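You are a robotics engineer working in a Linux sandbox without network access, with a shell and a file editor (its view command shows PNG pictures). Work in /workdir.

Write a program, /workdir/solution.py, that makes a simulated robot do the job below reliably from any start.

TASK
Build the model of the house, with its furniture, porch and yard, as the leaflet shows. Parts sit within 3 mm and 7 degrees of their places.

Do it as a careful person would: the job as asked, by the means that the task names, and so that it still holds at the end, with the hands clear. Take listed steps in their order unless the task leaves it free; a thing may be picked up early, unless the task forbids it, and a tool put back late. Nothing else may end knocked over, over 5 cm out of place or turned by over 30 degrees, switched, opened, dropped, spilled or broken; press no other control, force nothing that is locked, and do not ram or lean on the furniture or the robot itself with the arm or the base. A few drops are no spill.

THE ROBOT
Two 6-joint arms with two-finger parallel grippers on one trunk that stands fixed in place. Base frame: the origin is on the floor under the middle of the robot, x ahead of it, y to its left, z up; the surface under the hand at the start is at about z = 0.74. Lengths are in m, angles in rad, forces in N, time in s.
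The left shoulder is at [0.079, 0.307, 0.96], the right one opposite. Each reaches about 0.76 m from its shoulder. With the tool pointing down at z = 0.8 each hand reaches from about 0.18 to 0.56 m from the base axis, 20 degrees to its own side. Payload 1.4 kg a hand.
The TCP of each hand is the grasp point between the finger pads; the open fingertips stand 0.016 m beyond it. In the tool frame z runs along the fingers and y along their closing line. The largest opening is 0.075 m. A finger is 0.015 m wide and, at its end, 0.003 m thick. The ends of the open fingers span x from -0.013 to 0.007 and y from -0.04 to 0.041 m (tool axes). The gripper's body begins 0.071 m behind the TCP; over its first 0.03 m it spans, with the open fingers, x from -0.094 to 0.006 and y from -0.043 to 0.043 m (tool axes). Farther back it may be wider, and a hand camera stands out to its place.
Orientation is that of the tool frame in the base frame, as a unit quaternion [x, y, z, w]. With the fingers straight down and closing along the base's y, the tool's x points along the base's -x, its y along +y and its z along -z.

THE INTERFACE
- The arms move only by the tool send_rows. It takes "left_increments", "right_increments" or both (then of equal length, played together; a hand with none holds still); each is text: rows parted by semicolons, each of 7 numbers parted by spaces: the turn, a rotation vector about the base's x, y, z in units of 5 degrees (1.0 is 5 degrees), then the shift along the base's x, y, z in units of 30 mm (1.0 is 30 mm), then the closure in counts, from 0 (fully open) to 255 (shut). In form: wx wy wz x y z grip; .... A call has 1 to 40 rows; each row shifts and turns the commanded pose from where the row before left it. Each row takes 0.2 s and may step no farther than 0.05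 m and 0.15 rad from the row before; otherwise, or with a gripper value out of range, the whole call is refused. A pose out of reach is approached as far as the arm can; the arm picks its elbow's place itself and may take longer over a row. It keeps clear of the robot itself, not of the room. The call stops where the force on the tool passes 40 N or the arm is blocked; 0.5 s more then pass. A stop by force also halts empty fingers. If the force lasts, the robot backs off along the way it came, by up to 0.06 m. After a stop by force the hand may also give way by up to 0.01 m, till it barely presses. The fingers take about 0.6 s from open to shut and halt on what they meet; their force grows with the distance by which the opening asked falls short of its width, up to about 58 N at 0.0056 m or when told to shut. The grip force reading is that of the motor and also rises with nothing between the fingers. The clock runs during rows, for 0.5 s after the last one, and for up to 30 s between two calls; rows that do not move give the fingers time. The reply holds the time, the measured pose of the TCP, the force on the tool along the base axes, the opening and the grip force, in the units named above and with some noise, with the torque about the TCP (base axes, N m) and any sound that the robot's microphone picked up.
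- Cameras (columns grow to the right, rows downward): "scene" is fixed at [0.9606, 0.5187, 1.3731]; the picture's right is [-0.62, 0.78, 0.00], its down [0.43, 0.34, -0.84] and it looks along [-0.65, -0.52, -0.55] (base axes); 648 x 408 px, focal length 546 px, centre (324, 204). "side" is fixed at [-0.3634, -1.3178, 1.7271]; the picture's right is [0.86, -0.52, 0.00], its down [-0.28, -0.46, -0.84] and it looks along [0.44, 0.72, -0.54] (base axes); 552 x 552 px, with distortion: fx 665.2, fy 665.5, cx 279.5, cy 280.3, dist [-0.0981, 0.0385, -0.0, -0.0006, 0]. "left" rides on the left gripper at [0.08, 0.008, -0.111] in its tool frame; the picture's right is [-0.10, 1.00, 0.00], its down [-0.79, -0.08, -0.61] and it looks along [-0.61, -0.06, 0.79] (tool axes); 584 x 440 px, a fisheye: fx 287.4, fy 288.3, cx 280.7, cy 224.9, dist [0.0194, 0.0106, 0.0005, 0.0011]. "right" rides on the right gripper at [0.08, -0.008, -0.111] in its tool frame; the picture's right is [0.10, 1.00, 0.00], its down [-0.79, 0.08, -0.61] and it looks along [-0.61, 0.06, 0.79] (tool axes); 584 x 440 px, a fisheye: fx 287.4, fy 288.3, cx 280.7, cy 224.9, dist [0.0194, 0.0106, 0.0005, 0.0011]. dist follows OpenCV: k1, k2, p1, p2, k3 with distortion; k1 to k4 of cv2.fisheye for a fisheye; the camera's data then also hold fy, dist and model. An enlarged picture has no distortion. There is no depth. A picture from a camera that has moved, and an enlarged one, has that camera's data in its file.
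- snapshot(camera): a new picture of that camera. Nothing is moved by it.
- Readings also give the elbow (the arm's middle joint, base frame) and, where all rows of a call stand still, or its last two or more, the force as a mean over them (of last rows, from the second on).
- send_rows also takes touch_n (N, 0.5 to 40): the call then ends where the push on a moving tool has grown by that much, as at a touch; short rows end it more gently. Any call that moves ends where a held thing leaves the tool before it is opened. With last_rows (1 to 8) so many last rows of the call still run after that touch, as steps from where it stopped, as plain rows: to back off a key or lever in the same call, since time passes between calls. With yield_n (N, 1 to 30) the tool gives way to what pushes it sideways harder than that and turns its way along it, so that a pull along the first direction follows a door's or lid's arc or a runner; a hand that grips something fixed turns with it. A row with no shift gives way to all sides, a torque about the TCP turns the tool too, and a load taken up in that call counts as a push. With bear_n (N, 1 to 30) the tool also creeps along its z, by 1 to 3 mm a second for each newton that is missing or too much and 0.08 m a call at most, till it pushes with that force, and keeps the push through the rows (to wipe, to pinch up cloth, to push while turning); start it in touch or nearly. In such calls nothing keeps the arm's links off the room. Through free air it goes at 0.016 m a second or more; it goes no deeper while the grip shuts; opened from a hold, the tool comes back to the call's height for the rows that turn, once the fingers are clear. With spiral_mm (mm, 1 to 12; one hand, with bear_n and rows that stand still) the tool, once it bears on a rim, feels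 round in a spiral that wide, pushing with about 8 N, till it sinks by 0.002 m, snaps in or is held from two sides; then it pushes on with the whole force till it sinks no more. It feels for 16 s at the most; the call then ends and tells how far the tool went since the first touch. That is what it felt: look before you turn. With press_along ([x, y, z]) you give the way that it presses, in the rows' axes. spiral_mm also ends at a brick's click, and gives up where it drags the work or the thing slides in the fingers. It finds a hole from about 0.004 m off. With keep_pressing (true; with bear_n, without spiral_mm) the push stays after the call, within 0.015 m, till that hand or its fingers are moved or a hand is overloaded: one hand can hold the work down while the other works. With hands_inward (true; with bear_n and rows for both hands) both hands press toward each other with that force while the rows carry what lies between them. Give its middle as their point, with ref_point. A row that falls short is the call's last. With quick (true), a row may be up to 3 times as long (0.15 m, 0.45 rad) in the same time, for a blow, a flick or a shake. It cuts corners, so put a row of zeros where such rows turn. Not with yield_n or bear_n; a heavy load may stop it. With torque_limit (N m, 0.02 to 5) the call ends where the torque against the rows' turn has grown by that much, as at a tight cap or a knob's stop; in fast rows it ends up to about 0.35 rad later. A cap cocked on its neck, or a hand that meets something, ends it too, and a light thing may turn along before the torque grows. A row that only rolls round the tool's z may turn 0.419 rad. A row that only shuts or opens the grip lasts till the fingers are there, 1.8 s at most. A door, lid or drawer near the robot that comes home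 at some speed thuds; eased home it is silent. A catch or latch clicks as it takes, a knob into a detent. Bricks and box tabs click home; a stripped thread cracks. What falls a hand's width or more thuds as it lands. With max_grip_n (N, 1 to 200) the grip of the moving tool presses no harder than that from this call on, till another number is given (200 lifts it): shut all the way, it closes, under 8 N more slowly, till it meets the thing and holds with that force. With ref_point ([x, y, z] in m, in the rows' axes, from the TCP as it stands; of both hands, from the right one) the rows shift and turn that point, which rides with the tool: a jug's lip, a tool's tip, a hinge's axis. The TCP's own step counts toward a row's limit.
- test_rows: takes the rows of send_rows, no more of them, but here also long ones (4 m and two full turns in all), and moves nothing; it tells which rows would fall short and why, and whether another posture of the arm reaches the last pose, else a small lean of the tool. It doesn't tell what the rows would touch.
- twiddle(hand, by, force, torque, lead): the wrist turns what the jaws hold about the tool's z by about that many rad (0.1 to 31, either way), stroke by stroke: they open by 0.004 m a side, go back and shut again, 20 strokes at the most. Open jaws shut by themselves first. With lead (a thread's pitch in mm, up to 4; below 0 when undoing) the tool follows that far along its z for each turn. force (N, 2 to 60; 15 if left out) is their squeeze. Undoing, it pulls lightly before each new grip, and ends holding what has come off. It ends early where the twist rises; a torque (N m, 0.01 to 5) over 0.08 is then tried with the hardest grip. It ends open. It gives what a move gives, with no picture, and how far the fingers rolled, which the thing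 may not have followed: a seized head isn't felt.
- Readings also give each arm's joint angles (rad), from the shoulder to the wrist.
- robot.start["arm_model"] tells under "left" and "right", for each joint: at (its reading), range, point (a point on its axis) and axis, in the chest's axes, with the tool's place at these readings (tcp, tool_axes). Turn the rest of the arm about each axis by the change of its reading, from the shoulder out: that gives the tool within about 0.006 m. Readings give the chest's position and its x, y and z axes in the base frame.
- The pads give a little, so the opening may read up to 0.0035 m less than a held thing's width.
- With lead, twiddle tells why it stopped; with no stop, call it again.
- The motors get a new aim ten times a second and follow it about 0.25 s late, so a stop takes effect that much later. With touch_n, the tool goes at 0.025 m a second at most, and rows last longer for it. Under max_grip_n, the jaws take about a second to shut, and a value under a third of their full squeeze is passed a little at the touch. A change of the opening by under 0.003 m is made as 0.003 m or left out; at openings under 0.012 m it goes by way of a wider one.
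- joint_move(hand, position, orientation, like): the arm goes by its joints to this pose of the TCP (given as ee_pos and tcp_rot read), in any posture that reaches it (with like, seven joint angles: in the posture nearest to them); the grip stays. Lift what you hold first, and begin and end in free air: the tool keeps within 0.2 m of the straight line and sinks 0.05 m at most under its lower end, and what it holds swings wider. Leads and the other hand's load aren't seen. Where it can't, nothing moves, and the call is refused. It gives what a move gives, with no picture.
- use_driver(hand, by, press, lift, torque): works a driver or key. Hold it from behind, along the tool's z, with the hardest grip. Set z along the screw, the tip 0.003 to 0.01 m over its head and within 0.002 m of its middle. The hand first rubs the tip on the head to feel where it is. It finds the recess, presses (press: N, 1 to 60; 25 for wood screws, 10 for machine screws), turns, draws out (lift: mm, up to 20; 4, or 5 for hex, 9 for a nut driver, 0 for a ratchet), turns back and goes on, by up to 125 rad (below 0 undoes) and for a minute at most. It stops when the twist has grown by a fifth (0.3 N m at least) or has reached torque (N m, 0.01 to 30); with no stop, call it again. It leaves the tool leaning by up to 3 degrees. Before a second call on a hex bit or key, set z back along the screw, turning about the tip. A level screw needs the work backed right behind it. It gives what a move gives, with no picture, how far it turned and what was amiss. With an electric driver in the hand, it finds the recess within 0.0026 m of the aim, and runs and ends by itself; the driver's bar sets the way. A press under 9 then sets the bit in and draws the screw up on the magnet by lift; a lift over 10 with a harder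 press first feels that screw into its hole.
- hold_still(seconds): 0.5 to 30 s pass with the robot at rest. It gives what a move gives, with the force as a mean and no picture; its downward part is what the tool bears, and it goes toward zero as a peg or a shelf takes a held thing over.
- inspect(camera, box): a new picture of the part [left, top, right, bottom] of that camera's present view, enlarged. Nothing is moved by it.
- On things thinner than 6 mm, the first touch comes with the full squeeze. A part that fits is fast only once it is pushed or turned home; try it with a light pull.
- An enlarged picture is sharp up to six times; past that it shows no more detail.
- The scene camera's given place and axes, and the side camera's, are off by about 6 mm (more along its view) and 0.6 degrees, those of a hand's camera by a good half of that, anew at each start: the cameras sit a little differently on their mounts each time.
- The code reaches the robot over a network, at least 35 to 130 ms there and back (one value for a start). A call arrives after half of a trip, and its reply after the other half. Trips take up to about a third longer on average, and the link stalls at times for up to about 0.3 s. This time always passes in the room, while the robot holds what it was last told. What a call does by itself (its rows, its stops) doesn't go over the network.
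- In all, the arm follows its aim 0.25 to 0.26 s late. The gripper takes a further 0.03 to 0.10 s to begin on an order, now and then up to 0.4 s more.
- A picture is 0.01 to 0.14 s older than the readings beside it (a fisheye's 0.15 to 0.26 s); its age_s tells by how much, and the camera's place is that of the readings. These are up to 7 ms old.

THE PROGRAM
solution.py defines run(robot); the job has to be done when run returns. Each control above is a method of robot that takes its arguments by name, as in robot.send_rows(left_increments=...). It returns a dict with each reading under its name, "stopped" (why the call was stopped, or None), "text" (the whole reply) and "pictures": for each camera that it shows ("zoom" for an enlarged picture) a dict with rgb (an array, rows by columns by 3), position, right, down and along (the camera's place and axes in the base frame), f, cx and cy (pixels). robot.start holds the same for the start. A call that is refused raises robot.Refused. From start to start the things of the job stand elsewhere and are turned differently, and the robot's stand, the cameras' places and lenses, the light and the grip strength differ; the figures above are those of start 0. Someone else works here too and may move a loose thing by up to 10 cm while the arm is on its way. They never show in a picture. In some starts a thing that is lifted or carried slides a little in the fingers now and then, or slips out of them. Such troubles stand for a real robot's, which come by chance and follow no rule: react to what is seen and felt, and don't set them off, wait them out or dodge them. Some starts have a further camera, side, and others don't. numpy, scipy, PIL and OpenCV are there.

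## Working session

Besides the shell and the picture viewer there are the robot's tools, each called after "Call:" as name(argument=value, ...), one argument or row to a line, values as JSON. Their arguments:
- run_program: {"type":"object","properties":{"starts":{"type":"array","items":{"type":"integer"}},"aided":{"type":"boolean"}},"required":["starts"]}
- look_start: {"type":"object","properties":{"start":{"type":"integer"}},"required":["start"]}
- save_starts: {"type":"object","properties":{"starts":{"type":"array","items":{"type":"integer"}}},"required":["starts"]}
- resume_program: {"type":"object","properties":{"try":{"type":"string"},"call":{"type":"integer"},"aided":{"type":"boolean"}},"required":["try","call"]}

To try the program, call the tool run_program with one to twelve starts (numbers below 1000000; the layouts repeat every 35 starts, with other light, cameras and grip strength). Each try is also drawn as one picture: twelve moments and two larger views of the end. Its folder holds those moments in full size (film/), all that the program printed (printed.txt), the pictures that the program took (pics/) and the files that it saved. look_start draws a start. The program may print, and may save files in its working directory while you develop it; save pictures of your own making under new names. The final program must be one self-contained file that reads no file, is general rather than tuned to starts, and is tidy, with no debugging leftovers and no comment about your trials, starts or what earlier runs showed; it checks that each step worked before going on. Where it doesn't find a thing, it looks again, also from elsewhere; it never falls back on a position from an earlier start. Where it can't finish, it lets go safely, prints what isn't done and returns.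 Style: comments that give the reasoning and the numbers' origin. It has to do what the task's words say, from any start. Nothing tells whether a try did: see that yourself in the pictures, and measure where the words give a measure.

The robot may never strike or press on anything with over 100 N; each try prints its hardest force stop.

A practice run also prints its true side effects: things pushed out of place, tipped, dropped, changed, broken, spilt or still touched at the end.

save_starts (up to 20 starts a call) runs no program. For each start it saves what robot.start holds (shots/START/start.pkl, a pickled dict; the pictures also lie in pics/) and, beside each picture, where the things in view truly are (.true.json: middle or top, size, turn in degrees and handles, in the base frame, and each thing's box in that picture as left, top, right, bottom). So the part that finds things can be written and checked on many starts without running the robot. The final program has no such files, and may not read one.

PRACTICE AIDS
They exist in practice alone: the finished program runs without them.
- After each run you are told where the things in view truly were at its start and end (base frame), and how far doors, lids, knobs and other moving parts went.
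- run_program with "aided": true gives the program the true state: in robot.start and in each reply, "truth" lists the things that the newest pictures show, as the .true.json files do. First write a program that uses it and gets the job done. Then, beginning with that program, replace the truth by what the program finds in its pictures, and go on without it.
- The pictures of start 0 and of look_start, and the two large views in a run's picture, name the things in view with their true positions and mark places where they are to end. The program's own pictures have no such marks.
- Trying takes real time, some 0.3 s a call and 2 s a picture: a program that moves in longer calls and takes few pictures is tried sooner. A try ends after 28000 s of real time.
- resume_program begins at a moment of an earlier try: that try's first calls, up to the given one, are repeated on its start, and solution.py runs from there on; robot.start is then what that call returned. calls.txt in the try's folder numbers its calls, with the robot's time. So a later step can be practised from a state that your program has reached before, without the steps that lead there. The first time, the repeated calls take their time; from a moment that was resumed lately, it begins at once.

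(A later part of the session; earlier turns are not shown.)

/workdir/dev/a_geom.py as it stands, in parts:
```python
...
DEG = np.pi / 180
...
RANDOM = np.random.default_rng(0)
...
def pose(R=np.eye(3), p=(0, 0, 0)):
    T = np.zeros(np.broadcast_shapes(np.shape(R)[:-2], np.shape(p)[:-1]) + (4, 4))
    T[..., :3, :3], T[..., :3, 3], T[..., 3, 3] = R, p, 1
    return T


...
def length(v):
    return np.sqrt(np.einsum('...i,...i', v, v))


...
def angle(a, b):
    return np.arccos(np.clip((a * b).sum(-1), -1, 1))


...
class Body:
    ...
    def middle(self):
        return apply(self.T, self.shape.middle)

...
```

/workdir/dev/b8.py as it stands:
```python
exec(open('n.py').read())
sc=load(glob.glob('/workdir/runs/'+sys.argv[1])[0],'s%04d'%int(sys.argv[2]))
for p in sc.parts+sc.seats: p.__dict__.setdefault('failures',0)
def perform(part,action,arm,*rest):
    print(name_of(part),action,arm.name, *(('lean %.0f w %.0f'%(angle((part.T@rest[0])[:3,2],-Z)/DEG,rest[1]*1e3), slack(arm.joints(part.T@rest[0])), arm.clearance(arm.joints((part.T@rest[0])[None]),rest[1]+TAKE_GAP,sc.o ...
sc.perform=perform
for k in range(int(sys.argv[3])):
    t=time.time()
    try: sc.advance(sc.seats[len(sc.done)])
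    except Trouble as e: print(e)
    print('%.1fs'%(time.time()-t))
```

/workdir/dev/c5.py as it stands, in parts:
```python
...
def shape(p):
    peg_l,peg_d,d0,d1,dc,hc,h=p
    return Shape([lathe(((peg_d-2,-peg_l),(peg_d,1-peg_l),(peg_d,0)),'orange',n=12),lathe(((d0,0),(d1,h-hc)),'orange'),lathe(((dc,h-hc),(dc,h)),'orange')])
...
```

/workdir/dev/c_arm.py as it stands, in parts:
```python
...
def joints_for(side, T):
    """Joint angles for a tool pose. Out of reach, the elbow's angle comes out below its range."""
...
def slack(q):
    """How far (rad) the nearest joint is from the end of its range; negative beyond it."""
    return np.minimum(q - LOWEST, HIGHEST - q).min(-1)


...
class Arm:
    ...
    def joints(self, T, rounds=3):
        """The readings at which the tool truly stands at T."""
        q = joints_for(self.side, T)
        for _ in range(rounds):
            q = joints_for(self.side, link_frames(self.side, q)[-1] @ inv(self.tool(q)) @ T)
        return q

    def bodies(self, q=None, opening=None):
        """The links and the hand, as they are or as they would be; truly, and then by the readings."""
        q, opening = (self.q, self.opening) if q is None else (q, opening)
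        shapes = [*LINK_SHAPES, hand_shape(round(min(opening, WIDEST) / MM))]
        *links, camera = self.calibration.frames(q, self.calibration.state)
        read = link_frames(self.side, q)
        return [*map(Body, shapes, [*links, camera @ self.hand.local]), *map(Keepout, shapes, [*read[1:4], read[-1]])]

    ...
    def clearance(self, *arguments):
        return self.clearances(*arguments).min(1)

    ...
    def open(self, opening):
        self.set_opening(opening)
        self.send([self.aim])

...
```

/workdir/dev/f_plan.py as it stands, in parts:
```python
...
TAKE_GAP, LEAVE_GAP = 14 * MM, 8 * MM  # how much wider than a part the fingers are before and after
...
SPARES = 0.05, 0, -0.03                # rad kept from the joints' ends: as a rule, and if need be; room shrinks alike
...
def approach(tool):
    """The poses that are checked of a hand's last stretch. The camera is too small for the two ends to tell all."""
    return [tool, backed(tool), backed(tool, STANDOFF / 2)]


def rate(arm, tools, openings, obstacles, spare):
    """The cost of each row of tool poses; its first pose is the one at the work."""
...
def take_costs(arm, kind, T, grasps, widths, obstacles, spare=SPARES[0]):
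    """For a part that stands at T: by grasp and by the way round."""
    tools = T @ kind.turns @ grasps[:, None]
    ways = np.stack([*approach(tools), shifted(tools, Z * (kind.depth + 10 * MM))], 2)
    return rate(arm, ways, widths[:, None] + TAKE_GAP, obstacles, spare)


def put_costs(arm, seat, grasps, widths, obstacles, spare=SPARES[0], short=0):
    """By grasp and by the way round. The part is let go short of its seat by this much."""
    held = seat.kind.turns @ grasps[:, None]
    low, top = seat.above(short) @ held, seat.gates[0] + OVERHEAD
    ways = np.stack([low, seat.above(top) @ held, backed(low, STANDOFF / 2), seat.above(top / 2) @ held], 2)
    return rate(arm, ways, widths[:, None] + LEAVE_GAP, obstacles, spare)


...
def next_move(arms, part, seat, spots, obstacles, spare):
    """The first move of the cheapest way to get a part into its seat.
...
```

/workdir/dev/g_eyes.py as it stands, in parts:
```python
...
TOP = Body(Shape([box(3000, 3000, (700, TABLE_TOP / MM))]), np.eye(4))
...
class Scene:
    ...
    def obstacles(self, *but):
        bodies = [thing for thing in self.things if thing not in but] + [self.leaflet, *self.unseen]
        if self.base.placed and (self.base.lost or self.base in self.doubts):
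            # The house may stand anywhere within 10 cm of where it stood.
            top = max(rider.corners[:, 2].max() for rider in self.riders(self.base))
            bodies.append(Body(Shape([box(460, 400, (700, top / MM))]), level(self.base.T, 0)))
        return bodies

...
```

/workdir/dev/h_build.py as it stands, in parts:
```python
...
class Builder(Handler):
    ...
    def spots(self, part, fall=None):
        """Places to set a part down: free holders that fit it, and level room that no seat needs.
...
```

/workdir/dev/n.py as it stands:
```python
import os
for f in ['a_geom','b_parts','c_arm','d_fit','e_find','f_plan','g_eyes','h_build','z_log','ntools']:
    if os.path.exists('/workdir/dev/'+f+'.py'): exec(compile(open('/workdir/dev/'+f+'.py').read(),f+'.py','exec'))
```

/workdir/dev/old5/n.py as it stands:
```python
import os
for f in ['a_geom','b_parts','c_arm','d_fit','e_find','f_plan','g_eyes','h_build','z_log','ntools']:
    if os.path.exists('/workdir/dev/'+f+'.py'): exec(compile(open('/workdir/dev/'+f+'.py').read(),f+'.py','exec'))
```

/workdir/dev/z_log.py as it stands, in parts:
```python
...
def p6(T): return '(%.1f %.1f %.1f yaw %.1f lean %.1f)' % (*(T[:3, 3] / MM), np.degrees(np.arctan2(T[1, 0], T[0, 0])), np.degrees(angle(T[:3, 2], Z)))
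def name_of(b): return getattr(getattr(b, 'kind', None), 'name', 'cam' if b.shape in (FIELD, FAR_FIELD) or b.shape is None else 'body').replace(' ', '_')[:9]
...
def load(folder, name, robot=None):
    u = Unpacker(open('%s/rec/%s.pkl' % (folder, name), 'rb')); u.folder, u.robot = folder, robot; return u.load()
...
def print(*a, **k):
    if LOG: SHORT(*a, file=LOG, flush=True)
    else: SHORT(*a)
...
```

```bash
cd /workdir/dev; cat b_parts.py
```

```text
# ----------------------------------------------------------------------------------------------
# The kit. All sizes were measured in enlarged pictures. A part's origin lies in the plane on
# which it comes to sit; its peg is below that. The front of the house is toward -y.
# ----------------------------------------------------------------------------------------------

PEG = 7.5         # mm; every peg, tab and plinth is about this long
MAT = 9           # mm; the mat's thickness
LAWN = 22         # mm; the base's thickness
TABLE_TOP = 0.74  # from the task's text; the arms are calibrated to the kit, so it needn't be exact


def peg(x, y, colour='tan', top=0, depth=PEG):
    """Pegs and holes both have 1 mm chamfers, so a peg finds its hole from 2 mm off."""
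    return Solid(rectangle(x, y, top) + rectangle(x, y, 1 - depth) + rectangle(x - 2, y - 2, -depth), colour)


def storey_lines(z, y):
    """A storey's beige floor and the rims of its four wall slots."""
    return [line for s in (-1, 1) for size, centre in (((116.6, 8.5), (0, y + 52 * s)), ((8.5, 63), (72 * s, y)))
            for line in outline(rectangle(*size, z, centre))]


def base_shape():
    lines = storey_lines(0, 28)
    for x, y, centre in ((154.4, 114.4, (0, 28)), (46.6, 20.6, (-28, 40)), (24.6, 46.6, (32, 28)),
                         (12.5, 12.5, (-19, -52)), (12.5, 12.5, (19, -52)), (14.3, 7.3, (88, -70))):
        lines += outline(rectangle(x, y, 0, centre))
    for centre in ((-101, -66), (108, 62)):
        lines += outline(circle(10, 0, centre, 8))
    for s in (-1, 1):
        lines += outline([(32.1 * s, -29, 0), (32.1 * s, -68.2, 0), (11 * s, -68.2, 0), (11 * s, -100, 0)], Z, False)
    return Shape([box(260, 200, (-LAWN, 0), 'green')], lines,
                 [((-131, -101, -23), (131, 101, -1), None), ((-77, -29, -1), (77, 85, 1), 'beige'),
                  ((-32, -100, -1), (32, -29, 1), None)])


def wall_shape(long, colour, windows, door):
    """windows are the panes' (middle, width, sill), each in a frame of 2 mm; door is the width of a doorway."""
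    openings = [(x - w / 2 - rim, x + w / 2 + rim, sill - rim, 49.7 + rim) for x, w, sill in windows for rim in (0, 1.9)]
    openings += [(-door / 2, door / 2, 2, 48)] * (door > 0)
    lines = [line for a, b, low, high in openings for s in (-1, 1)
             for line in outline([(a, 3 * s, low), (b, 3 * s, low), (b, 3 * s, high), (a, 3 * s, high)], Y * s)]
    patches = [((a - 1, -4, low - 1), (b + 1, 4, high + 1), None) for a, b, low, high in openings]
    return Shape([box(150 if long else 96, 6, (0, 62), colour), peg(114 if long else 60, 6)], lines, patches)


def roof_shape():
    slabs = [Solid([(x, s * y, z) for x in (-86.2, 86.2) for y, z in ((0, 41.1), (1.6, 43.6), (64.3, 0.3), (65.9, 2.8))], 'slate')
             for s in (-1, 1)]
    return Shape(slabs + [Solid(rectangle(154.4, 128.6, 0) + [(-77.2, 0, 41), (77.2, 0, 41)], 'blue'),
                          box(23.8, 23.8, (25, 72.2), 'chimney'),
                          Solid(rectangle(136, 96, 0) + rectangle(131, 91, -PEG), 'tan')],
                 outline(circle(11.8, 72.2, n=8)))


def tray_shape():
    """The mat with the two wall racks and the strip for the small parts, which are fixed on it."""
    holders = [box((x - a / 2, x + a / 2), (y - b / 2, y + b / 2), (0, 12), 'tan')
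               for x, y, a, b in ((-62.5, 250, 165, 140), (110, 252.5, 84, 165), (10, -390, 300, 31))]
    return Shape([box((-175, 185), 900, (-MAT, 0), 'grey')] + holders)


class Kind:
    """A sort of part.

    turns: how many ways round it fits its seat. depth: how far (mm) it sinks into it.
    holds: (point to pinch, closing axis, width, cost); a hold nearer the middle costs less.
    """
    PINCH = 9 * MM  # the fingers pinch this far beyond the TCP

    def __init__(self, name, shape, turns, holds, depth=PEG, stands=True):
        self.name, self.shape, self.holds, self.depth, self.stands = name, shape, holds, depth * MM, stands
        self.turns = at(yaw=np.arange(turns) * 360 / turns)
        self.drop = (3.5 if stands else 1.5) * MM  # from how far above its seat it falls into it safely

    def grasps(self):
        """The tool's poses in the part's frame that keep the hand clear of it; their widths and costs."""
        poses, widths, costs = [], [], []
        for point, axis, width, cost in self.holds:
            for closing in (axis, -axis):
                along = -Z if abs(axis[2]) < 0.5 else Y
                R = np.c_[np.cross(closing, along), closing, along] @ about(1, np.arange(0, 360, 10) * DEG)
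                tools = pose(R, np.multiply(point, MM) - self.PINCH * R[:, :, 2])
                body = [Body(self.shape, np.eye(4))]
                wide = gaps(apply(tools, hand_points(width * MM + 12 * MM)), HAND_RADII, body).min(1)
                shut = gaps(apply(tools, hand_points(width * MM + 2 * MM)), 0, body).min(1)
                tools = tools[(wide > 0) & (shut > 0)]
                poses, widths, costs = poses + list(tools), widths + [width * MM] * len(tools), costs + [cost] * len(tools)
        return np.array(poses), np.array(widths), np.array(costs)

    def rests(self):
        """The ways it can stand or lie on a level top, the upright one first."""
        hull = ConvexHull(self.shape.corners)
        centre = np.average([s.corners.mean(0) for s in self.shape.solids], 0,
                            [ConvexHull(s.corners).volume for s in self.shape.solids])
        normals = [-Z]
        for plane in hull.equations:
            foot = centre - plane[:3] * (plane[:3] @ centre + plane[3] + 0.02 * MM)
            balanced = (hull.equations[:, :3] @ foot + hull.equations[:, 3]).max() < 0
            if balanced and all(angle(self.turns[:, :3, :3] @ plane[:3], n).min() > 12 * DEG for n in normals):
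                normals.append(plane[:3])
        rotations = [Rotation.align_vectors([-Z], [n])[0].as_matrix() for n in normals]
        return [pose(R, -(R @ self.shape.middle) * (1, 1, 0) - Z * (self.shape.corners @ R[2]).min()) for R in rotations]


def wall_kind(name, long, colour, windows, door=0):
    end = 75 if long else 48
    holds = [((x, 0, 46), Y, 6, x / 50) for x in np.arange(0, end - 15, 14 if long else 13)] + [((0, 0, 54), Y, 6, 1)]
    # For a wall that lies flat: across its height, at an end where there is no tab.
    holds += [((end - 9, y, 31), Z, 62, 3) for y in (-2.5, 2.5)]
    return Kind(name, wall_shape(long, colour, windows, door), 2, holds, stands=False)


SOFA = Kind('sofa', Shape([peg(44, 18, 'sofa'), box(49.6, 24, (0, 10.7), 'sofa'), box(49.6, (5, 12), (10.7, 21.5), 'sofa'),
                           box((-24.8, -19.8), (-12, 5), (10.7, 15.6), 'sofa'), box((19.8, 24.8), (-12, 5), (10.7, 15.6), 'sofa')]),
            1, [((0, 0, 9), Y, 24, 0.3), ((0, 1, 9.5), X, 49.6, 0), ((0, 7, 12), X, 49.6, 1), ((0, -5, 6), X, 49.6, 1)])
TABLE = Kind('table', Shape([peg(22, 44), box(24, 46, (0, 2), 'rug'), box(25.6, 49.4, (13, 21.7), 'brown'),
                             box(18, (-18, -14), (2, 13), 'brown'), box(18, (14, 18), (2, 13), 'brown')]),
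             2, [((0, 0, 18), X, 25.6, 0), ((0, 0, 18), Y, 49.4, 0.3), ((6, 0, 17), Y, 49.4, 1)])
BED = Kind('bed', Shape([peg(24, 42), box(27.6, (-23.8, 21), (0, 11.6), 'yellow'), box(27.6, (21, 24.5), (0, 21.3), 'brown'),
                         box(18, (10, 19), (11.6, 15), 'white')]),
           1, [((0, 0, 9), X, 27.6, 0), ((0, 0.3, 9), Y, 48.3, 0.3), ((-7, 0.3, 7), Y, 48.3, 1), ((7, 0.3, 7), Y, 48.3, 1)])
DOOR_WALL = wall_kind('doorway wall', True, 'brick', ((-48, 22, 20), (48, 22, 20)), 20)
LONG_BRICK = wall_kind('long brick wall', True, 'brick', ((-52, 16, 20), (0, 40, 3.7), (52, 16, 20)))
SHORT_BRICK = wall_kind('short brick wall', False, 'brick', ((-22, 18, 20), (22, 18, 20)))
LONG_BLUE = wall_kind('long blue wall', True, 'blue', ((-48, 18, 20), (0, 18, 20), (48, 18, 20)))
SHORT_BLUE = wall_kind('short blue wall', False, 'blue', ((0, 24, 20),))
COLUMN = Kind('column', Shape([Solid(rectangle(8, 8, 56) + rectangle(10, 10, 55) + rectangle(10, 10, -7) + rectangle(8, 8, -8), 'white')]),
              4, [((0, 0, 36), X, 10, 0), ((0, 0, 46), X, 10, 0.3), ((0, 0, 4), X, 10, 2)], 8, False)
PORCH = Kind('porch roof', Shape([box(58, 30, (0, 13), 'white'), Solid(rectangle(58, 30, 13) + [(0, -15, 25), (0, 15, 25)], 'grey')],
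                                 [line for x in (-19, 19) for line in outline(rectangle(13, 13, 0, (x, 0)), -Z)]),
             2, [((0, 0, 11), Y, 30, 0), ((0, 0, 9.5), X, 58, 0.7), ((0, 7, 7), X, 58, 1.5)], 7)
SIGN = Kind('sign', Shape([peg(12, 5, 'white', 16, 8), box(36, 5.4, (16, 40), 'red')]),
            2, [((0, 0, 28), Y, 5.4, 0), ((0, 0, 30), X, 36, 1), ((0, 1.5, 28), X, 36, 2), ((0, 0, 0), X, 12, 2)], 8, False)
TREE = Kind('tree', Shape([lathe(((6, -8), (8, -7), (8, 12)), 'trunk', n=12),
                           lathe(((14, 12), (26, 16), (25, 36), (18, 50), (4, 58)), 'leaf')]),
            16, [((0, 0, 28), X, 25.5, 0), ((0, 0, 1), X, 8, 2)], 8, False)
POT = Kind('chimney pot', Shape([lathe(((8, -PEG), (10, -6.5), (10, 0)), 'orange', n=12), lathe(((15, 0), (14, 16)), 'orange'),
                                 lathe(((16, 16), (16, 19.2)), 'orange')]),
           16, [((0, 0, 11), X, 15.5, 0)], stands=False)
FLOOR = Kind('upper floor', Shape([box(158, 118, (0, 11), 'white'), box(21.8, 31.8, (11, 60.8), 'white'),
                                   Solid(rectangle(136, 96, 0) + rectangle(131, 91, -PEG), 'tan')],
                                  storey_lines(11, 0) + outline(rectangle(136, 96, 11)) + outline(rectangle(26.5, 44.4, 11, (42, 0))),
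                                  [((-68, -48, 10), (68, 48, 12), 'beige'), ((28, -23, 10), (56, 23, 12), None)]),
             1, [((0, 0, 42), X, 21.8, 0), ((0, 0, 42), Y, 31.6, 0)])
ROOF = Kind('roof', roof_shape(), 2, [((0, 0, 59), X, 24, 0), ((0, 0, 59), Y, 24, 0)])
BASE = Kind('lawn base', base_shape(), 1, [])
TRAY = Kind('mat', tray_shape(), 1, [])

# The leaflet's steps: the part, what it is put on, and where on that. A long wall's -y points out of the house.
STEPS = ((SOFA, BASE, at(-28, 40)), (TABLE, BASE, at(32, 28)),
         (DOOR_WALL, BASE, at(0, -24)), (LONG_BRICK, BASE, at(0, 80, 0, 180)),
         (SHORT_BRICK, BASE, at(72, 28, 0, 90)), (SHORT_BRICK, BASE, at(-72, 28, 0, -90)),
         (COLUMN, BASE, at(-19, -52)), (COLUMN, BASE, at(19, -52)), (PORCH, BASE, at(0, -52, 49.6)),
         (SIGN, BASE, at(88, -70)), (TREE, BASE, at(-101, -66)), (TREE, BASE, at(108, 62)),
         (FLOOR, BASE, at(0, 28, 62)), (BED, FLOOR, at(42, 0, 11)),
         (LONG_BLUE, FLOOR, at(0, -52, 11)), (LONG_BLUE, FLOOR, at(0, 52, 11, 180)),
         (SHORT_BLUE, FLOOR, at(72, 0, 11, 90)), (SHORT_BLUE, FLOOR, at(-72, 0, 11, -90)),
         (ROOF, FLOOR, at(0, 0, 73)), (POT, ROOF, at(0, 0, 72.2)))

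# A short wall goes down between the long ones before its tab comes to the slot. It has only 1 mm
# of room at each end there, so the long ones are set toward the outer sides of their slots.
GATES = dict.fromkeys((SHORT_BRICK, SHORT_BLUE), (62 * MM, PEG * MM))
BIAS = dict.fromkeys((DOOR_WALL, LONG_BRICK, LONG_BLUE), at(y=-0.6))

# The holders on the mat: the kinds that fit each, and where they stand in it.
SLOTS = ([((DOOR_WALL, LONG_BRICK, LONG_BLUE), at(x, 250, 12, 90)) for x in (-130, -85, -40, 5)]
         + [((SHORT_BRICK, SHORT_BLUE), at(110, y, 12)) for y in (185, 230, 275, 320)]
         + [((kind,), at(x, -390, 12, 90)) for kind, x in
            ((SIGN, -125.5), (COLUMN, -70), (TREE, -15), (POT, 35), (TREE, 85), (COLUMN, 140))])

# Before its walls are told apart, the mat is fitted with a plain wall in each rack's slot.
LOADED_TRAY = Shape(TRAY.shape.solids + [Solid(apply(T, kinds[0].shape.solids[0].corners) / MM) for kinds, T in SLOTS[:8]])

# The leaflet is an A3 sheet with five panels in each of three rows; it leans back beyond the mat's far edge.
SHEET = Shape([box((0, 1), 420, (0, 297), 'white')],
              [line for y in np.linspace(-200, 200, 6) for line in outline([(0, y, 8), (0, y, 269)], -X, False)]
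              + [line for z in np.linspace(8, 269, 4) for line in outline([(0, -200, z), (0, 200, z)], -X, False)])
SHEET_LEAN = pose(about(1, 30 * DEG))


def leaflet_shape(spare):
    """The sheet and its stand, with this much room to spare at each end."""
    return Shape([Solid([(x, y, z) for y in (-210 - spare, 210 + spare) for x, z in ((-12, 0), (145, 272), (250, 272), (250, 0))])])
```

```bash
cd /workdir/dev; cat > k1.py <<'E'
exec(open('n.py').read())
sc=load(glob.glob('/workdir/runs/'+sys.argv[1])[0],'s%04d'%int(sys.argv[2]))
seat=sc.seats[len(sc.done)]
for p in sc.parts:
    if p.placed and not p.lost and length(p.middle[:2]-(.5,.43))<.25: print(name_of(p),p6(p.T),p.middle.round(3))
part=[p for p in sc.parts if p.kind is seat.kind][0]
print('base',p6(sc.base.T))
grasps,widths,costs=part.kind.grasps
for spare in SPARES:
  for arm in sc.arms:
    c=take_costs(arm,part.kind,part.T,grasps,widths,sc.obstacles(part),spare)
    c0=take_costs(arm,part.kind,part.T,grasps,widths,[TOP],spare)
    f=put_costs(arm,seat,grasps,widths,sc.obstacles(part),spare)
    print(spare,arm.name,'takes',np.isfinite(c).sum(),'free takes',np.isfinite(c0).sum(),'puts',np.isfinite(f).sum(),'both',(np.isfinite(c.min(1))&np.isfinite(f.min(1))).sum(), c.min())
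E
python3 k1.py 034_start159 124; python3 k1.py 029_start124 122 2>&1 | tail -12; python3 b8.py 034_start159 124 3
```

```text
sofa (507.0 431.3 751.8 yaw 172.8 lean 90.3) [0.508 0.438 0.752]
short_bri (445.6 229.3 760.8 yaw -0.1 lean 0.1) [0.446 0.229 0.788]
bed (415.6 391.5 756.5 yaw -156.2 lean 0.7) [0.416 0.391 0.763]
short_blu (445.7 274.3 760.7 yaw -0.1 lean 0.1) [0.446 0.274 0.788]
base (372.7 -24.0 771.0 yaw 175.2 lean 0.0)
0.05 left takes 14 free takes 22 puts 7 both 0 4.105565001636712e-05
0.05 right takes 0 free takes 0 puts 14 both 0 inf
0 left takes 21 free takes 28 puts 13 both 0 4.105565001636712e-05
0 right takes 0 free takes 0 puts 21 both 0 inf
-0.03 left takes 25 free takes 32 puts 14 both 0 4.105565001636712e-05
-0.03 right takes 0 free takes 0 puts 26 both 0 inf
sofa (509.1 429.7 751.4 yaw 172.3 lean 92.1) [0.51  0.437 0.751]
short_bri (446.8 228.6 760.8 yaw -0.4 lean 0.1) [0.447 0.229 0.788]
porch_roo (361.0 308.8 749.0 yaw -8.1 lean 0.2) [0.361 0.309 0.761]
bed (417.8 391.1 756.3 yaw -156.7 lean 0.9) [0.418 0.391 0.763]
short_blu (447.1 273.6 760.7 yaw -0.4 lean 0.1) [0.447 0.274 0.788]
base (371.7 -23.2 771.0 yaw 174.8 lean 0.0)
0.05 left takes 15 free takes 22 puts 7 both 0 0.0021308956290427127
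0.05 right takes 0 free takes 0 puts 14 both 0 inf
0 left takes 19 free takes 25 puts 13 both 0 0.0021308956290427127
0 right takes 0 free takes 0 puts 21 both 0 inf
-0.03 left takes 25 free takes 31 puts 14 both 0 0.0021308956290427127
-0.03 right takes 0 free takes 0 puts 26 both 0 inf
no grasp brings the sofa to its place
16.6s
no grasp brings the sofa to its place
21.0s
no grasp brings the sofa to its place
19.6s
```

```bash
cd /workdir/dev; cat > k2.py <<'E'
exec(open('n.py').read())
sc=load(glob.glob('/workdir/runs/'+sys.argv[1])[0],'s%04d'%int(sys.argv[2]))
seat=sc.seats[len(sc.done)]
part=[p for p in sc.parts if p.kind is seat.kind][0]
_p,_m=passes,meetings
def passes(*a):
    r=_p(*a); print(' passes',len(r),np.isfinite(a[1][0]).sum(),np.isfinite(a[2][0]).sum(),[round(x[0],1) for x in r[:5]]); return r
def meetings(*a):
    r=_m(*a); print('m' if r is None else 'M',end=''); return r
for spare in SPARES:
    t=time.time()
    try: print(next_move(sc.arms,part,seat,lambda: sc.spots(part),sc.obstacles(part),spare)[:2])
    except NoWay as e: print(e)
    print(time.time()-t)
grasps,widths,costs=part.kind.grasps
c=take_costs(sc.arms[0],part.kind,part.T,grasps,widths,sc.obstacles(part),0.05)
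for i in np.flatnonzero(np.isfinite(c[:,0])): print('take',i,(grasps[i][:3,3]*1e3).round(0),grasps[i][:3,2].round(2),grasps[i][:3,0].round(2),widths[i],c[i].round(2))
for arm in sc.arms:
  f=put_costs(arm,seat,grasps,widths,sc.obstacles(part))
  for i in np.flatnonzero(np.isfinite(f[:,0])): print('put',arm.name,i,(grasps[i][:3,3]*1e3).round(0),grasps[i][:3,2].round(2),grasps[i][:3,0].round(2),widths[i],f[i].round(2))
E
python3 k2.py 034_start159 124; grep -n "HAND_RADII\|def hand_points\|def hand_shape" -A8 c_arm.py | head -70
```

```text
 passes 104 14 65 [np.float64(2.4), np.float64(2.5), np.float64(2.6), np.float64(2.7), np.float64(2.9)]
m
m
m
m
m
m
m
m
m
m
m
m
m
m
m
m
m
m
m
m
m
m
m
m
m
 passes 0 0 54 []
no grasp brings the sofa to its place
2.9519288539886475
 passes 79 82 221 [np.float64(2.0), np.float64(2.2), np.float64(2.4), np.float64(2.4), np.float64(2.4)]
m
m
m
m
m
m
m
m
m
m
m
m
m
m
m
m
m
m
m
m
m
m
m
m
m
 passes 0 0 192 []
no grasp brings the sofa to its place
3.903019666671753
 passes 62 93 248 [np.float64(2.3), np.float64(2.4), np.float64(2.6), np.float64(2.8), np.float64(2.9)]
m
m
m
m
m
m
m
m
m
m
m
m
m
m
m
m
m
m
m
m
m
m
m
m
m
 passes 0 0 192 []
no grasp brings the sofa to its place
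3.677438259124756
take 97 [0. 9. 6.] [ 0.   -0.94  0.34] [ 0.   -0.34 -0.94] 0.049600000000000005 [0.34]
take 98 [ 0. 10.  8.] [ 0.   -0.98  0.17] [ 0.   -0.17 -0.98] 0.049600000000000005 [0.07]
take 99 [ 0. 10.  9.] [ 0. -1.  0.] [ 0. -0. -1.] 0.049600000000000005 [0.]
take 100 [ 0. 10. 11.] [ 0.   -0.98 -0.17] [ 0.    0.17 -0.98] 0.049600000000000005 [0.43]
take 118 [ 0. 10.  8.] [ 0.   -0.98  0.17] [0.   0.17 0.98] 0.049600000000000005 [1.15]
take 119 [0. 9. 6.] [ 0.   -0.94  0.34] [0.   0.34 0.94] 0.049600000000000005 [0.85]
take 120 [0. 9. 5.] [ 0.   -0.87  0.5 ] [0.   0.5  0.87] 0.049600000000000005 [1.3]
take 169 [ 0. 15.  9.] [ 0.   -0.94  0.34] [ 0.   -0.34 -0.94] 0.049600000000000005 [0.19]
take 170 [ 0. 16. 10.] [ 0.   -0.98  0.17] [ 0.   -0.17 -0.98] 0.049600000000000005 [0.05]
take 171 [ 0. 16. 12.] [ 0. -1.  0.] [ 0. -0. -1.] 0.049600000000000005 [0.]
take 172 [ 0. 16. 14.] [ 0.   -0.98 -0.17] [ 0.    0.17 -0.98] 0.049600000000000005 [0.62]
take 190 [ 0. 16. 10.] [ 0.   -0.98  0.17] [0.   0.17 0.98] 0.049600000000000005 [1.21]
take 191 [ 0. 15.  9.] [ 0.   -0.94  0.34] [0.   0.34 0.94] 0.049600000000000005 [0.88]
take 192 [ 0. 15.  8.] [ 0.   -0.87  0.5 ] [0.   0.5  0.87] 0.049600000000000005 [1.27]
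put left 71 [ 2.  0. 18.] [-0.17  0.   -0.98] [ 0.98  0.   -0.17] 0.024 [1.47]
put left 142 [ 0. -2. 18.] [ 0.    0.34 -0.94] [ 0.   -0.94 -0.34] 0.049600000000000005 [1.82]
put left 143 [ 0. -1. 18.] [ 0.    0.17 -0.98] [ 0.   -0.98 -0.17] 0.049600000000000005 [1.15]
put left 212 [ 0.  1. 19.] [ 0.    0.64 -0.77] [ 0.   -0.77 -0.64] 0.049600000000000005 [1.43]
put left 213 [ 0.  2. 20.] [ 0.    0.5  -0.87] [ 0.   -0.87 -0.5 ] 0.049600000000000005 [0.96]
put left 214 [ 0.  4. 20.] [ 0.    0.34 -0.94] [ 0.   -0.94 -0.34] 0.049600000000000005 [0.52]
put left 215 [ 0.  5. 21.] [ 0.    0.17 -0.98] [ 0.   -0.98 -0.17] 0.049600000000000005 [0.27]
put right 36 [ 0.  0. 18.] [ 0.  0. -1.] [1. 0. 0.] 0.024 [0.81]
put right 37 [-2.  0. 18.] [ 0.17  0.   -0.98] [0.98 0.   0.17] 0.024 [1.45]
put right 70 [ 3.  0. 17.] [-0.34  0.   -0.94] [ 0.94  0.   -0.34] 0.024 [2.19]
put right 71 [ 2.  0. 18.] [-0.17  0.   -0.98] [ 0.98  0.   -0.17] 0.024 [1.46]
put right 72 [ 0.  1. 19.] [ 0.  0. -1.] [0. 1. 0.] 0.049600000000000005 [0.57]
put right 73 [ 0. -1. 18.] [ 0.    0.17 -0.98] [0.   0.98 0.17] 0.049600000000000005 [0.93]
put right 106 [ 0.  4. 18.] [ 0.   -0.34 -0.94] [ 0.    0.94 -0.34] 0.049600000000000005 [1.8]
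put right 107 [ 0.  3. 18.] [ 0.   -0.17 -0.98] [ 0.    0.98 -0.17] 0.049600000000000005 [1.14]
put right 144 [ 0.  7. 21.] [ 0.  0. -1.] [0. 1. 0.] 0.049600000000000005 [0.]
put right 145 [ 0.  5. 21.] [ 0.    0.17 -0.98] [0.   0.98 0.17] 0.049600000000000005 [0.11]
put right 176 [ 0. 13. 19.] [ 0.   -0.64 -0.77] [ 0.    0.77 -0.64] 0.049600000000000005 [1.43]
put right 177 [ 0. 12. 20.] [ 0.   -0.5  -0.87] [ 0.    0.87 -0.5 ] 0.049600000000000005 [0.96]
put right 178 [ 0. 10. 20.] [ 0.   -0.34 -0.94] [ 0.    0.94 -0.34] 0.049600000000000005 [0.51]
put right 179 [ 0.  9. 21.] [ 0.   -0.17 -0.98] [ 0.    0.98 -0.17] 0.049600000000000005 [0.16]
39:def hand_shape(opening):
40-    """Fingers (opening in mm), rail, wrist, and the camera on its stalk."""
41-    return Shape(finger_solids(opening) + RAIL.solids + [lathe(((58, -92), (66, -220)), None, (-44, 0), 8),
42-                                                         box((-15, 80), 24, (-131, -117)), box((68, 94), 40, (-125, -99))])
43-
44-
45-def hand_balls():
46-    """The hand as balls (x, y, z, radius, side of the finger), with more margin away from the tips."""
47-    balls = [(x, y * side, z, 1 + 0.04 * (h + 15), side) for side in (-1, 1)
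--
57:HAND_POINTS, HAND_RADII, HAND_SLIDES = hand_balls()
58-
59-
60:def hand_points(opening):
61-    return HAND_POINTS + HAND_SLIDES * np.asarray(opening)[..., None, None]
62-
63-
64-# The upper arm, forearm and wrist link in their joints' frames, as shapes and as rows of balls.
65-LINK_SHAPES = [Shape([box(*spans)]) for spans in ((70, 80, (-40, 300)), ((-40, 285), 76, (-35, 95)), (80, 80, (-110, 35)))]
66-LINK_POINTS = [np.linspace(a, b, n) * MM for a, b, n in (((0, 0, 130), (0, 0, 264), 3), ((30, 0, 55), (245, 0, 55), 5),
67-                                                         ((0, 0, -20), (0, 0, -74), 2))]
68-LINK_RADIUS = 0.055
--
280:        truly = [(apply(tool, hand), HAND_RADII, real + TRUNK), (balls(links), LINK_RADIUS, real)]
281-        truly += [] if load is None else [(apply(tool, load), 0, real + TRUNK)]
282:        believed = [(apply(read[-1], hand), HAND_RADII + Keepout.MARGIN, guarded + TRUNK),
283-                    (balls(read[1:4]), LINK_RADIUS + Keepout.MARGIN, guarded + TRUNK[-1:])]
284-        return np.hstack([least_gaps(*check) for check in truly] + [least_gaps(*check) - self.wary for check in believed])
285-
286-    def clearance(self, *arguments):
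287-        return self.clearances(*arguments).min(1)
288-
289-    def send(self, aims, rest=1, **options):
290-        """Lead the command through these joint angles, a row each, and then rest some rows."""
```

```bash
cd /workdir/dev; cat > k3.py <<'E'
exec(open('n.py').read())
sc=load(glob.glob('/workdir/runs/'+sys.argv[1])[0],'s%04d'%int(sys.argv[2]))
seat=sc.seats[len(sc.done)]
part=[p for p in sc.parts if p.kind is seat.kind][0]
_p=passes
def passes(*a):
    r=_p(*a); print(' passes',len(r)); return r
def meetings(giver, taker, given, taken, widths, part, obstacles):
    places = np.array(list(itertools.product((0.27, 0.33, 0.39), (-0.12, -0.04, 0.04, 0.12), (0.88, 0.93, 0.98, 1.03))))
    poses = pose(Rotation.random(int(sys.argv[3]), RANDOM).as_matrix(), RANDOM.choice(places, int(sys.argv[3]))) @ pose(p=-part.shape.middle)
    poses = poses[(slack(joints_for(giver.side, poses @ given)) > 0.1) & (slack(joints_for(taker.side, poses @ taken)) > 0.1)]
    s='ang %.0f g %s %s t %s %s w %.0f n %d'%(angle(given[:3,2],taken[:3,2])/DEG,given[:3,2].round(1),given[:3,0].round(1),taken[:3,2].round(1),taken[:3,0].round(1),widths[1]*1e3,len(poses))
    if not len(poses):
        print(s); return None
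    cost = poses[:, 2, 3] * 10  # the lower, the shorter a fall
    for arm, grasp, width in zip((giver, taker), (given, taken), widths):
        cost = cost + rate(arm, np.stack(approach(poses @ grasp), 1), width + TAKE_GAP, obstacles, 0.15)
        s+=' %d'%np.isfinite(cost).sum()
    r=[]
    for k in np.argsort(cost)[:min(12, np.isfinite(cost).sum())]:
        q = giver.joints(poses[k] @ given)
        taking = taker.joints(np.array(approach(poses[k] @ taken)))
        r.append(round(taker.clearance(taking, widths[1] + TAKE_GAP, giver.bodies(q, widths[0] + LEAVE_GAP)).min()*1e3))
    print(s,r)
    return None
try: print(next_move(sc.arms,part,seat,lambda: sc.spots(part),sc.obstacles(part),0.05)[:2])
except NoWay as e: print(e)
E
python3 k3.py 034_start159 124 6000; sed -n 1,135p c_arm.py
```

```text
 passes 104
ang 110 g [ 0.  -0.9  0.3] [0.  0.3 0.9] t [ 0.  0. -1.] [1. 0. 0.] w 24 n 9 3 1 [-4]
ang 120 g [ 0.  -0.9  0.5] [0.  0.5 0.9] t [ 0.  0. -1.] [1. 0. 0.] w 24 n 5 1 1 [-2]
ang 110 g [ 0.  -0.9  0.3] [0.  0.3 0.9] t [-0.2  0.  -1. ] [ 1.   0.  -0.2] w 24 n 4 2 0 []
ang 100 g [ 0.  -1.   0.2] [0.  0.2 1. ] t [ 0.  0. -1.] [1. 0. 0.] w 24 n 25 9 1 [-8]
ang 100 g [ 0.  -1.   0.2] [0.  0.2 1. ] t [-0.2  0.  -1. ] [ 1.   0.  -0.2] w 24 n 18 9 4 [-7, -7, -4, -2]
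ang 119 g [ 0.  -0.9  0.5] [0.  0.5 0.9] t [-0.2  0.  -1. ] [ 1.   0.  -0.2] w 24 n 5 1 0 []
ang 109 g [ 0.  -0.9  0.3] [ 0.  -0.3 -0.9] t [-0.3  0.  -0.9] [ 0.9  0.  -0.3] w 24 n 2 0 0 []
ang 110 g [ 0.  -0.9  0.3] [ 0.  -0.3 -0.9] t [-0.2  0.  -1. ] [ 1.   0.  -0.2] w 24 n 13 6 1 [-1]
ang 110 g [ 0.  -0.9  0.3] [0.  0.3 0.9] t [ 0.2  0.  -1. ] [1.  0.  0.2] w 24 n 14 6 2 [-1, -7]
ang 109 g [ 0.  -0.9  0.3] [0.  0.3 0.9] t [-0.3  0.  -0.9] [ 0.9  0.  -0.3] w 24 n 4 2 2 [-3, -1]
ang 110 g [ 0.  -0.9  0.3] [0.  0.3 0.9] t [ 0.  0. -1.] [1. 0. 0.] w 24 n 16 7 5 [-5, -5, -3, -5, -2]
ang 99 g [ 0.  -1.   0.2] [ 0.  -0.2 -1. ] t [-0.3  0.  -0.9] [ 0.9  0.  -0.3] w 24 n 6 1 0 []
ang 100 g [ 0.  -1.   0.2] [0.  0.2 1. ] t [ 0.2  0.  -1. ] [1.  0.  0.2] w 24 n 17 5 1 [-6]
ang 99 g [ 0.  -1.   0.2] [0.  0.2 1. ] t [-0.3  0.  -0.9] [ 0.9  0.  -0.3] w 24 n 18 6 1 [-4]
ang 110 g [ 0.  -0.9  0.3] [0.  0.3 0.9] t [-0.2  0.  -1. ] [ 1.   0.  -0.2] w 24 n 10 4 1 [-7]
ang 100 g [ 0.  -1.   0.2] [0.  0.2 1. ] t [ 0.  0. -1.] [1. 0. 0.] w 24 n 17 11 6 [-4, -4, -6, -6, -2, -7]
ang 119 g [ 0.  -0.9  0.5] [0.  0.5 0.9] t [ 0.2  0.  -1. ] [1.  0.  0.2] w 24 n 7 4 1 [-5]
ang 118 g [ 0.  -0.9  0.5] [0.  0.5 0.9] t [-0.3  0.  -0.9] [ 0.9  0.  -0.3] w 24 n 2 1 0 []
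ang 120 g [ 0.  -0.9  0.5] [0.  0.5 0.9] t [ 0.  0. -1.] [1. 0. 0.] w 24 n 8 7 2 [-4, -4]
ang 100 g [ 0.  -1.   0.2] [0.  0.2 1. ] t [-0.2  0.  -1. ] [ 1.   0.  -0.2] w 24 n 17 4 1 [-3]
ang 109 g [ 0.  -0.9  0.3] [ 0.  -0.3 -0.9] t [-0.3  0.  -0.9] [ 0.9  0.  -0.3] w 24 n 6 1 0 []
ang 110 g [ 0.  -0.9  0.3] [ 0.  -0.3 -0.9] t [-0.2  0.  -1. ] [ 1.   0.  -0.2] w 24 n 9 8 2 [-3, -2]
ang 119 g [ 0.  -0.9  0.5] [0.  0.5 0.9] t [-0.2  0.  -1. ] [ 1.   0.  -0.2] w 24 n 5 3 1 [-6]
ang 99 g [ 0.  -1.   0.2] [ 0.  -0.2 -1. ] t [-0.3  0.  -0.9] [ 0.9  0.  -0.3] w 24 n 7 1 0 []
ang 109 g [ 0.  -0.9  0.3] [0.  0.3 0.9] t [-0.3  0.  -0.9] [ 0.9  0.  -0.3] w 24 n 8 4 0 []
 passes 0
no grasp brings the sofa to its place


# ----------------------------------------------------------------------------------------------
# The arms. Link lengths are those of robot.start["arm_model"]; the locked third joint is left out.
# ----------------------------------------------------------------------------------------------

SIDES = {'left': 1, 'right': -1}
DOWN = np.diag([-1.0, 1.0, -1.0])       # the tool pointing straight down
WRIST = np.array([-0.044, 0, -0.1663])  # where the last two axes meet, in the tool's frame
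# The joints' ranges less 0.08 rad, since the controller cuts rows short 0.04 rad before the ends.
# The elbow also keeps 0.3 rad from straight (0.24), where the arm gets weak and unsteady.
LOWEST = np.array([-1.4, -1.45, 0.55, -1.45, 0.3, -1.98])
HIGHEST = np.array([1.9, 1.98, 2.85, 1.45, 2.84, 1.98])
LEVERS = np.array([0.45, 0.45, 0.35, 0.25, 0.2, 0.12])  # about how far the hand's parts go per radian
WIDEST = 0.075
PARKED = np.array([-0.6, -0.05, 1.85, 1.3, np.pi / 2, 0])  # an idle arm waits high up, out to its own side

# A finger's sections, measured with the other hand's camera: height above the TCP, front and back
# along the tool's x, and the outer face's distance from half the opening.
FINGER = np.array(((-15.2, 6.4, -4, 3), (-4, 7, -15, 5), (7, 7, -25, 6.8), (16, 7, -33, 9.3), (25, 7, -41, 13.3),
                   (42, 7, -57, 20.4), (52, 7, -86.3, 24.5), (60, 7, -92, 24.5)))


def finger_ring(h, opening=0, count=2):
    """Points round a finger at height h. Its inner face leans by 3 degrees, so it pinches with its end."""
    front, back, outer = (np.interp(h, FINGER[:, 0], column) for column in FINGER.T[1:])
    return np.array([(x, opening / 2 + y, -h) for x in np.linspace(front, back, count) for y in (0.049 * (h + 16), outer)])


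def finger_solids(opening, sections=len(FINGER)):
    return [Solid(np.vstack([finger_ring(h, opening) for h in pair]) * (1, side, 1))
            for side in (-1, 1) for pair in itertools.pairwise(FINGER[:sections, 0])]


RAIL = Shape([box((-100, 7), 124, (-92, -56))])


@functools.cache
def hand_shape(opening):
    """Fingers (opening in mm), rail, wrist, and the camera on its stalk."""
    return Shape(finger_solids(opening) + RAIL.solids + [lathe(((58, -92), (66, -220)), None, (-44, 0), 8),
                                                         box((-15, 80), 24, (-131, -117)), box((68, 94), 40, (-125, -99))])


def hand_balls():
    """The hand as balls (x, y, z, radius, side of the finger), with more margin away from the tips."""
    balls = [(x, y * side, z, 1 + 0.04 * (h + 15), side) for side in (-1, 1)
             for h, count in ((-15.2, 3), (-10, 4), (-4, 5), (2, 5), (9, 5), (17, 5), (27, 5), (39, 6), (52, 7))
             for x, y, z in finger_ring(h, 0, count)]
    balls += [(x, y, -77, 20, 0) for x in (-86, -60, -34, -8) for y in (-50, -25, 0, 25, 50)]
    balls += [(-44, 0, z, 38, 0) for z in (-110, -140, -170, -200)]
    balls += [(x, 0, -123, 15, 0) for x in (5, 25, 45, 62)] + [(80, 0, -111, 29, 0)]
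    balls = np.array(balls)
    return balls[:, :3] * MM, balls[:, 3] * MM, balls[:, 4:] * Y / 2


HAND_POINTS, HAND_RADII, HAND_SLIDES = hand_balls()


def hand_points(opening):
    return HAND_POINTS + HAND_SLIDES * np.asarray(opening)[..., None, None]


# The upper arm, forearm and wrist link in their joints' frames, as shapes and as rows of balls.
LINK_SHAPES = [Shape([box(*spans)]) for spans in ((70, 80, (-40, 300)), ((-40, 285), 76, (-35, 95)), (80, 80, (-110, 35)))]
LINK_POINTS = [np.linspace(a, b, n) * MM for a, b, n in (((0, 0, 130), (0, 0, 264), 3), ((30, 0, 55), (245, 0, 55), 5),
                                                         ((0, 0, -20), (0, 0, -74), 2))]
LINK_RADIUS = 0.055
# The robot's own platform, shoulders and mast.
TRUNK = [Body(Shape([solid]), np.eye(4)) for solid in (
    box((-200, 156), 960, (700, 855)), *(lathe(((122, 850), (122, 1010)), None, (60, y), 12) for y in (-300, 300)),
    lathe(((90, 850), (90, 1600)), None, (-35, 0), 8))]


class Keepout(Body):
    """A part of the robot where its controller believes it to be, which can be centimetres off the truth."""
    MARGIN = 9 * MM  # what the controller keeps clear, as test_rows tells


def link_frames(side, q, stretch=np.zeros(3)):
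    """The frames of the six joints and of the tool."""
    q, s = np.moveaxis(q, -1, 0), np.moveaxis(stretch, -1, 0)[..., None]
    steps = ((2, -side * q[0], (0.06, 0.3 * side, 0.96)),
             (1, q[1], 0.02 * X + s[0] * Y),
             (1, q[2] - np.pi / 2, (0.264 + s[1]) * Z),
             (1, q[3] - np.pi / 2, (0.245 + s[2]) * X + 0.06 * Z),
             (0, side * (q[4] - np.pi / 2), -0.074 * Z),
             (2, side * q[5], (0, 0, 0)))
    frames = list(itertools.accumulate((pose(about(axis, radians), shift) for axis, radians, shift in steps), np.matmul))
    return frames + [frames[-1] @ pose(DOWN, -DOWN @ WRIST)]


def joints_for(side, T):
    """Joint angles for a tool pose. Out of reach, the elbow's angle comes out below its range."""
    x, y, z = np.moveaxis(apply(T, WRIST) - (0.06, 0.3 * side, 0.96), -1, 0)
    azimuth = np.arctan2(y, x)
    M = about(2, -azimuth) @ T[..., :3, :3] @ DOWN
    pitch, roll = np.arctan2(M[..., 0, 2], M[..., 2, 2]), np.arctan2(M[..., 1, 0], M[..., 1, 1])
    swing = -np.arcsin(np.clip(M[..., 1, 2], -1, 1))
    r, z = np.hypot(x, y) - 0.02 + 0.074 * np.sin(pitch), z + 0.074 * np.cos(pitch)
    upper, fore = 0.264, np.hypot(0.245, 0.06)
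    bend = np.arccos(np.clip((r * r + z * z - upper ** 2 - fore ** 2) / (2 * upper * fore), -1, 1))
    shoulder = np.arctan2(r, z) - np.arctan2(fore * np.sin(bend), upper + fore * np.cos(bend))
    elbow = bend + np.arctan2(0.06, 0.245)
    return np.stack([-side * azimuth, shoulder, elbow, pitch + np.pi - shoulder - elbow,
                     side * swing + np.pi / 2, side * roll], -1)


def slack(q):
    """How far (rad) the nearest joint is from the end of its range; negative beyond it."""
    return np.minimum(q - LOWEST, HIGHEST - q).min(-1)


def read_tool(reply, name):
    return pose(Rotation.from_quat(reply[name + '_tcp_rot']).as_matrix(), reply[name + '_ee_pos'])


def read_joints(reply, name):
    """The joint angles come rounded to 1 mrad; the TCP's place, good to 0.1 mm, sharpens them."""
    q = np.delete(reply[name + '_joint angles'], 2)
    tools = link_frames(SIDES[name], q + np.vstack([np.zeros(6), 1e-5 * np.eye(6)]))[-1]
    weights = 1 / six(0.035, 0.06)
    J = difference(tools[1:], tools[0]).T / 1e-5 * weights[:, None]
    return q + np.linalg.solve(J.T @ J + np.eye(6) / 0.3e-3 ** 2, J.T @ (difference(read_tool(reply, name), tools[0]) * weights))


# What a hand's camera mostly looks at, in its own frame; and the fixed camera.
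FIELD, FAR_FIELD = Shape([box(160, 160, (180, 300))]), Shape([box(250, 250, (900, 1100))])


def camera_pose(picture):
    u, _, v = np.linalg.svd(np.c_[picture['right'], picture['down'], picture['along']])
    return pose(u @ v, picture['position'])
```

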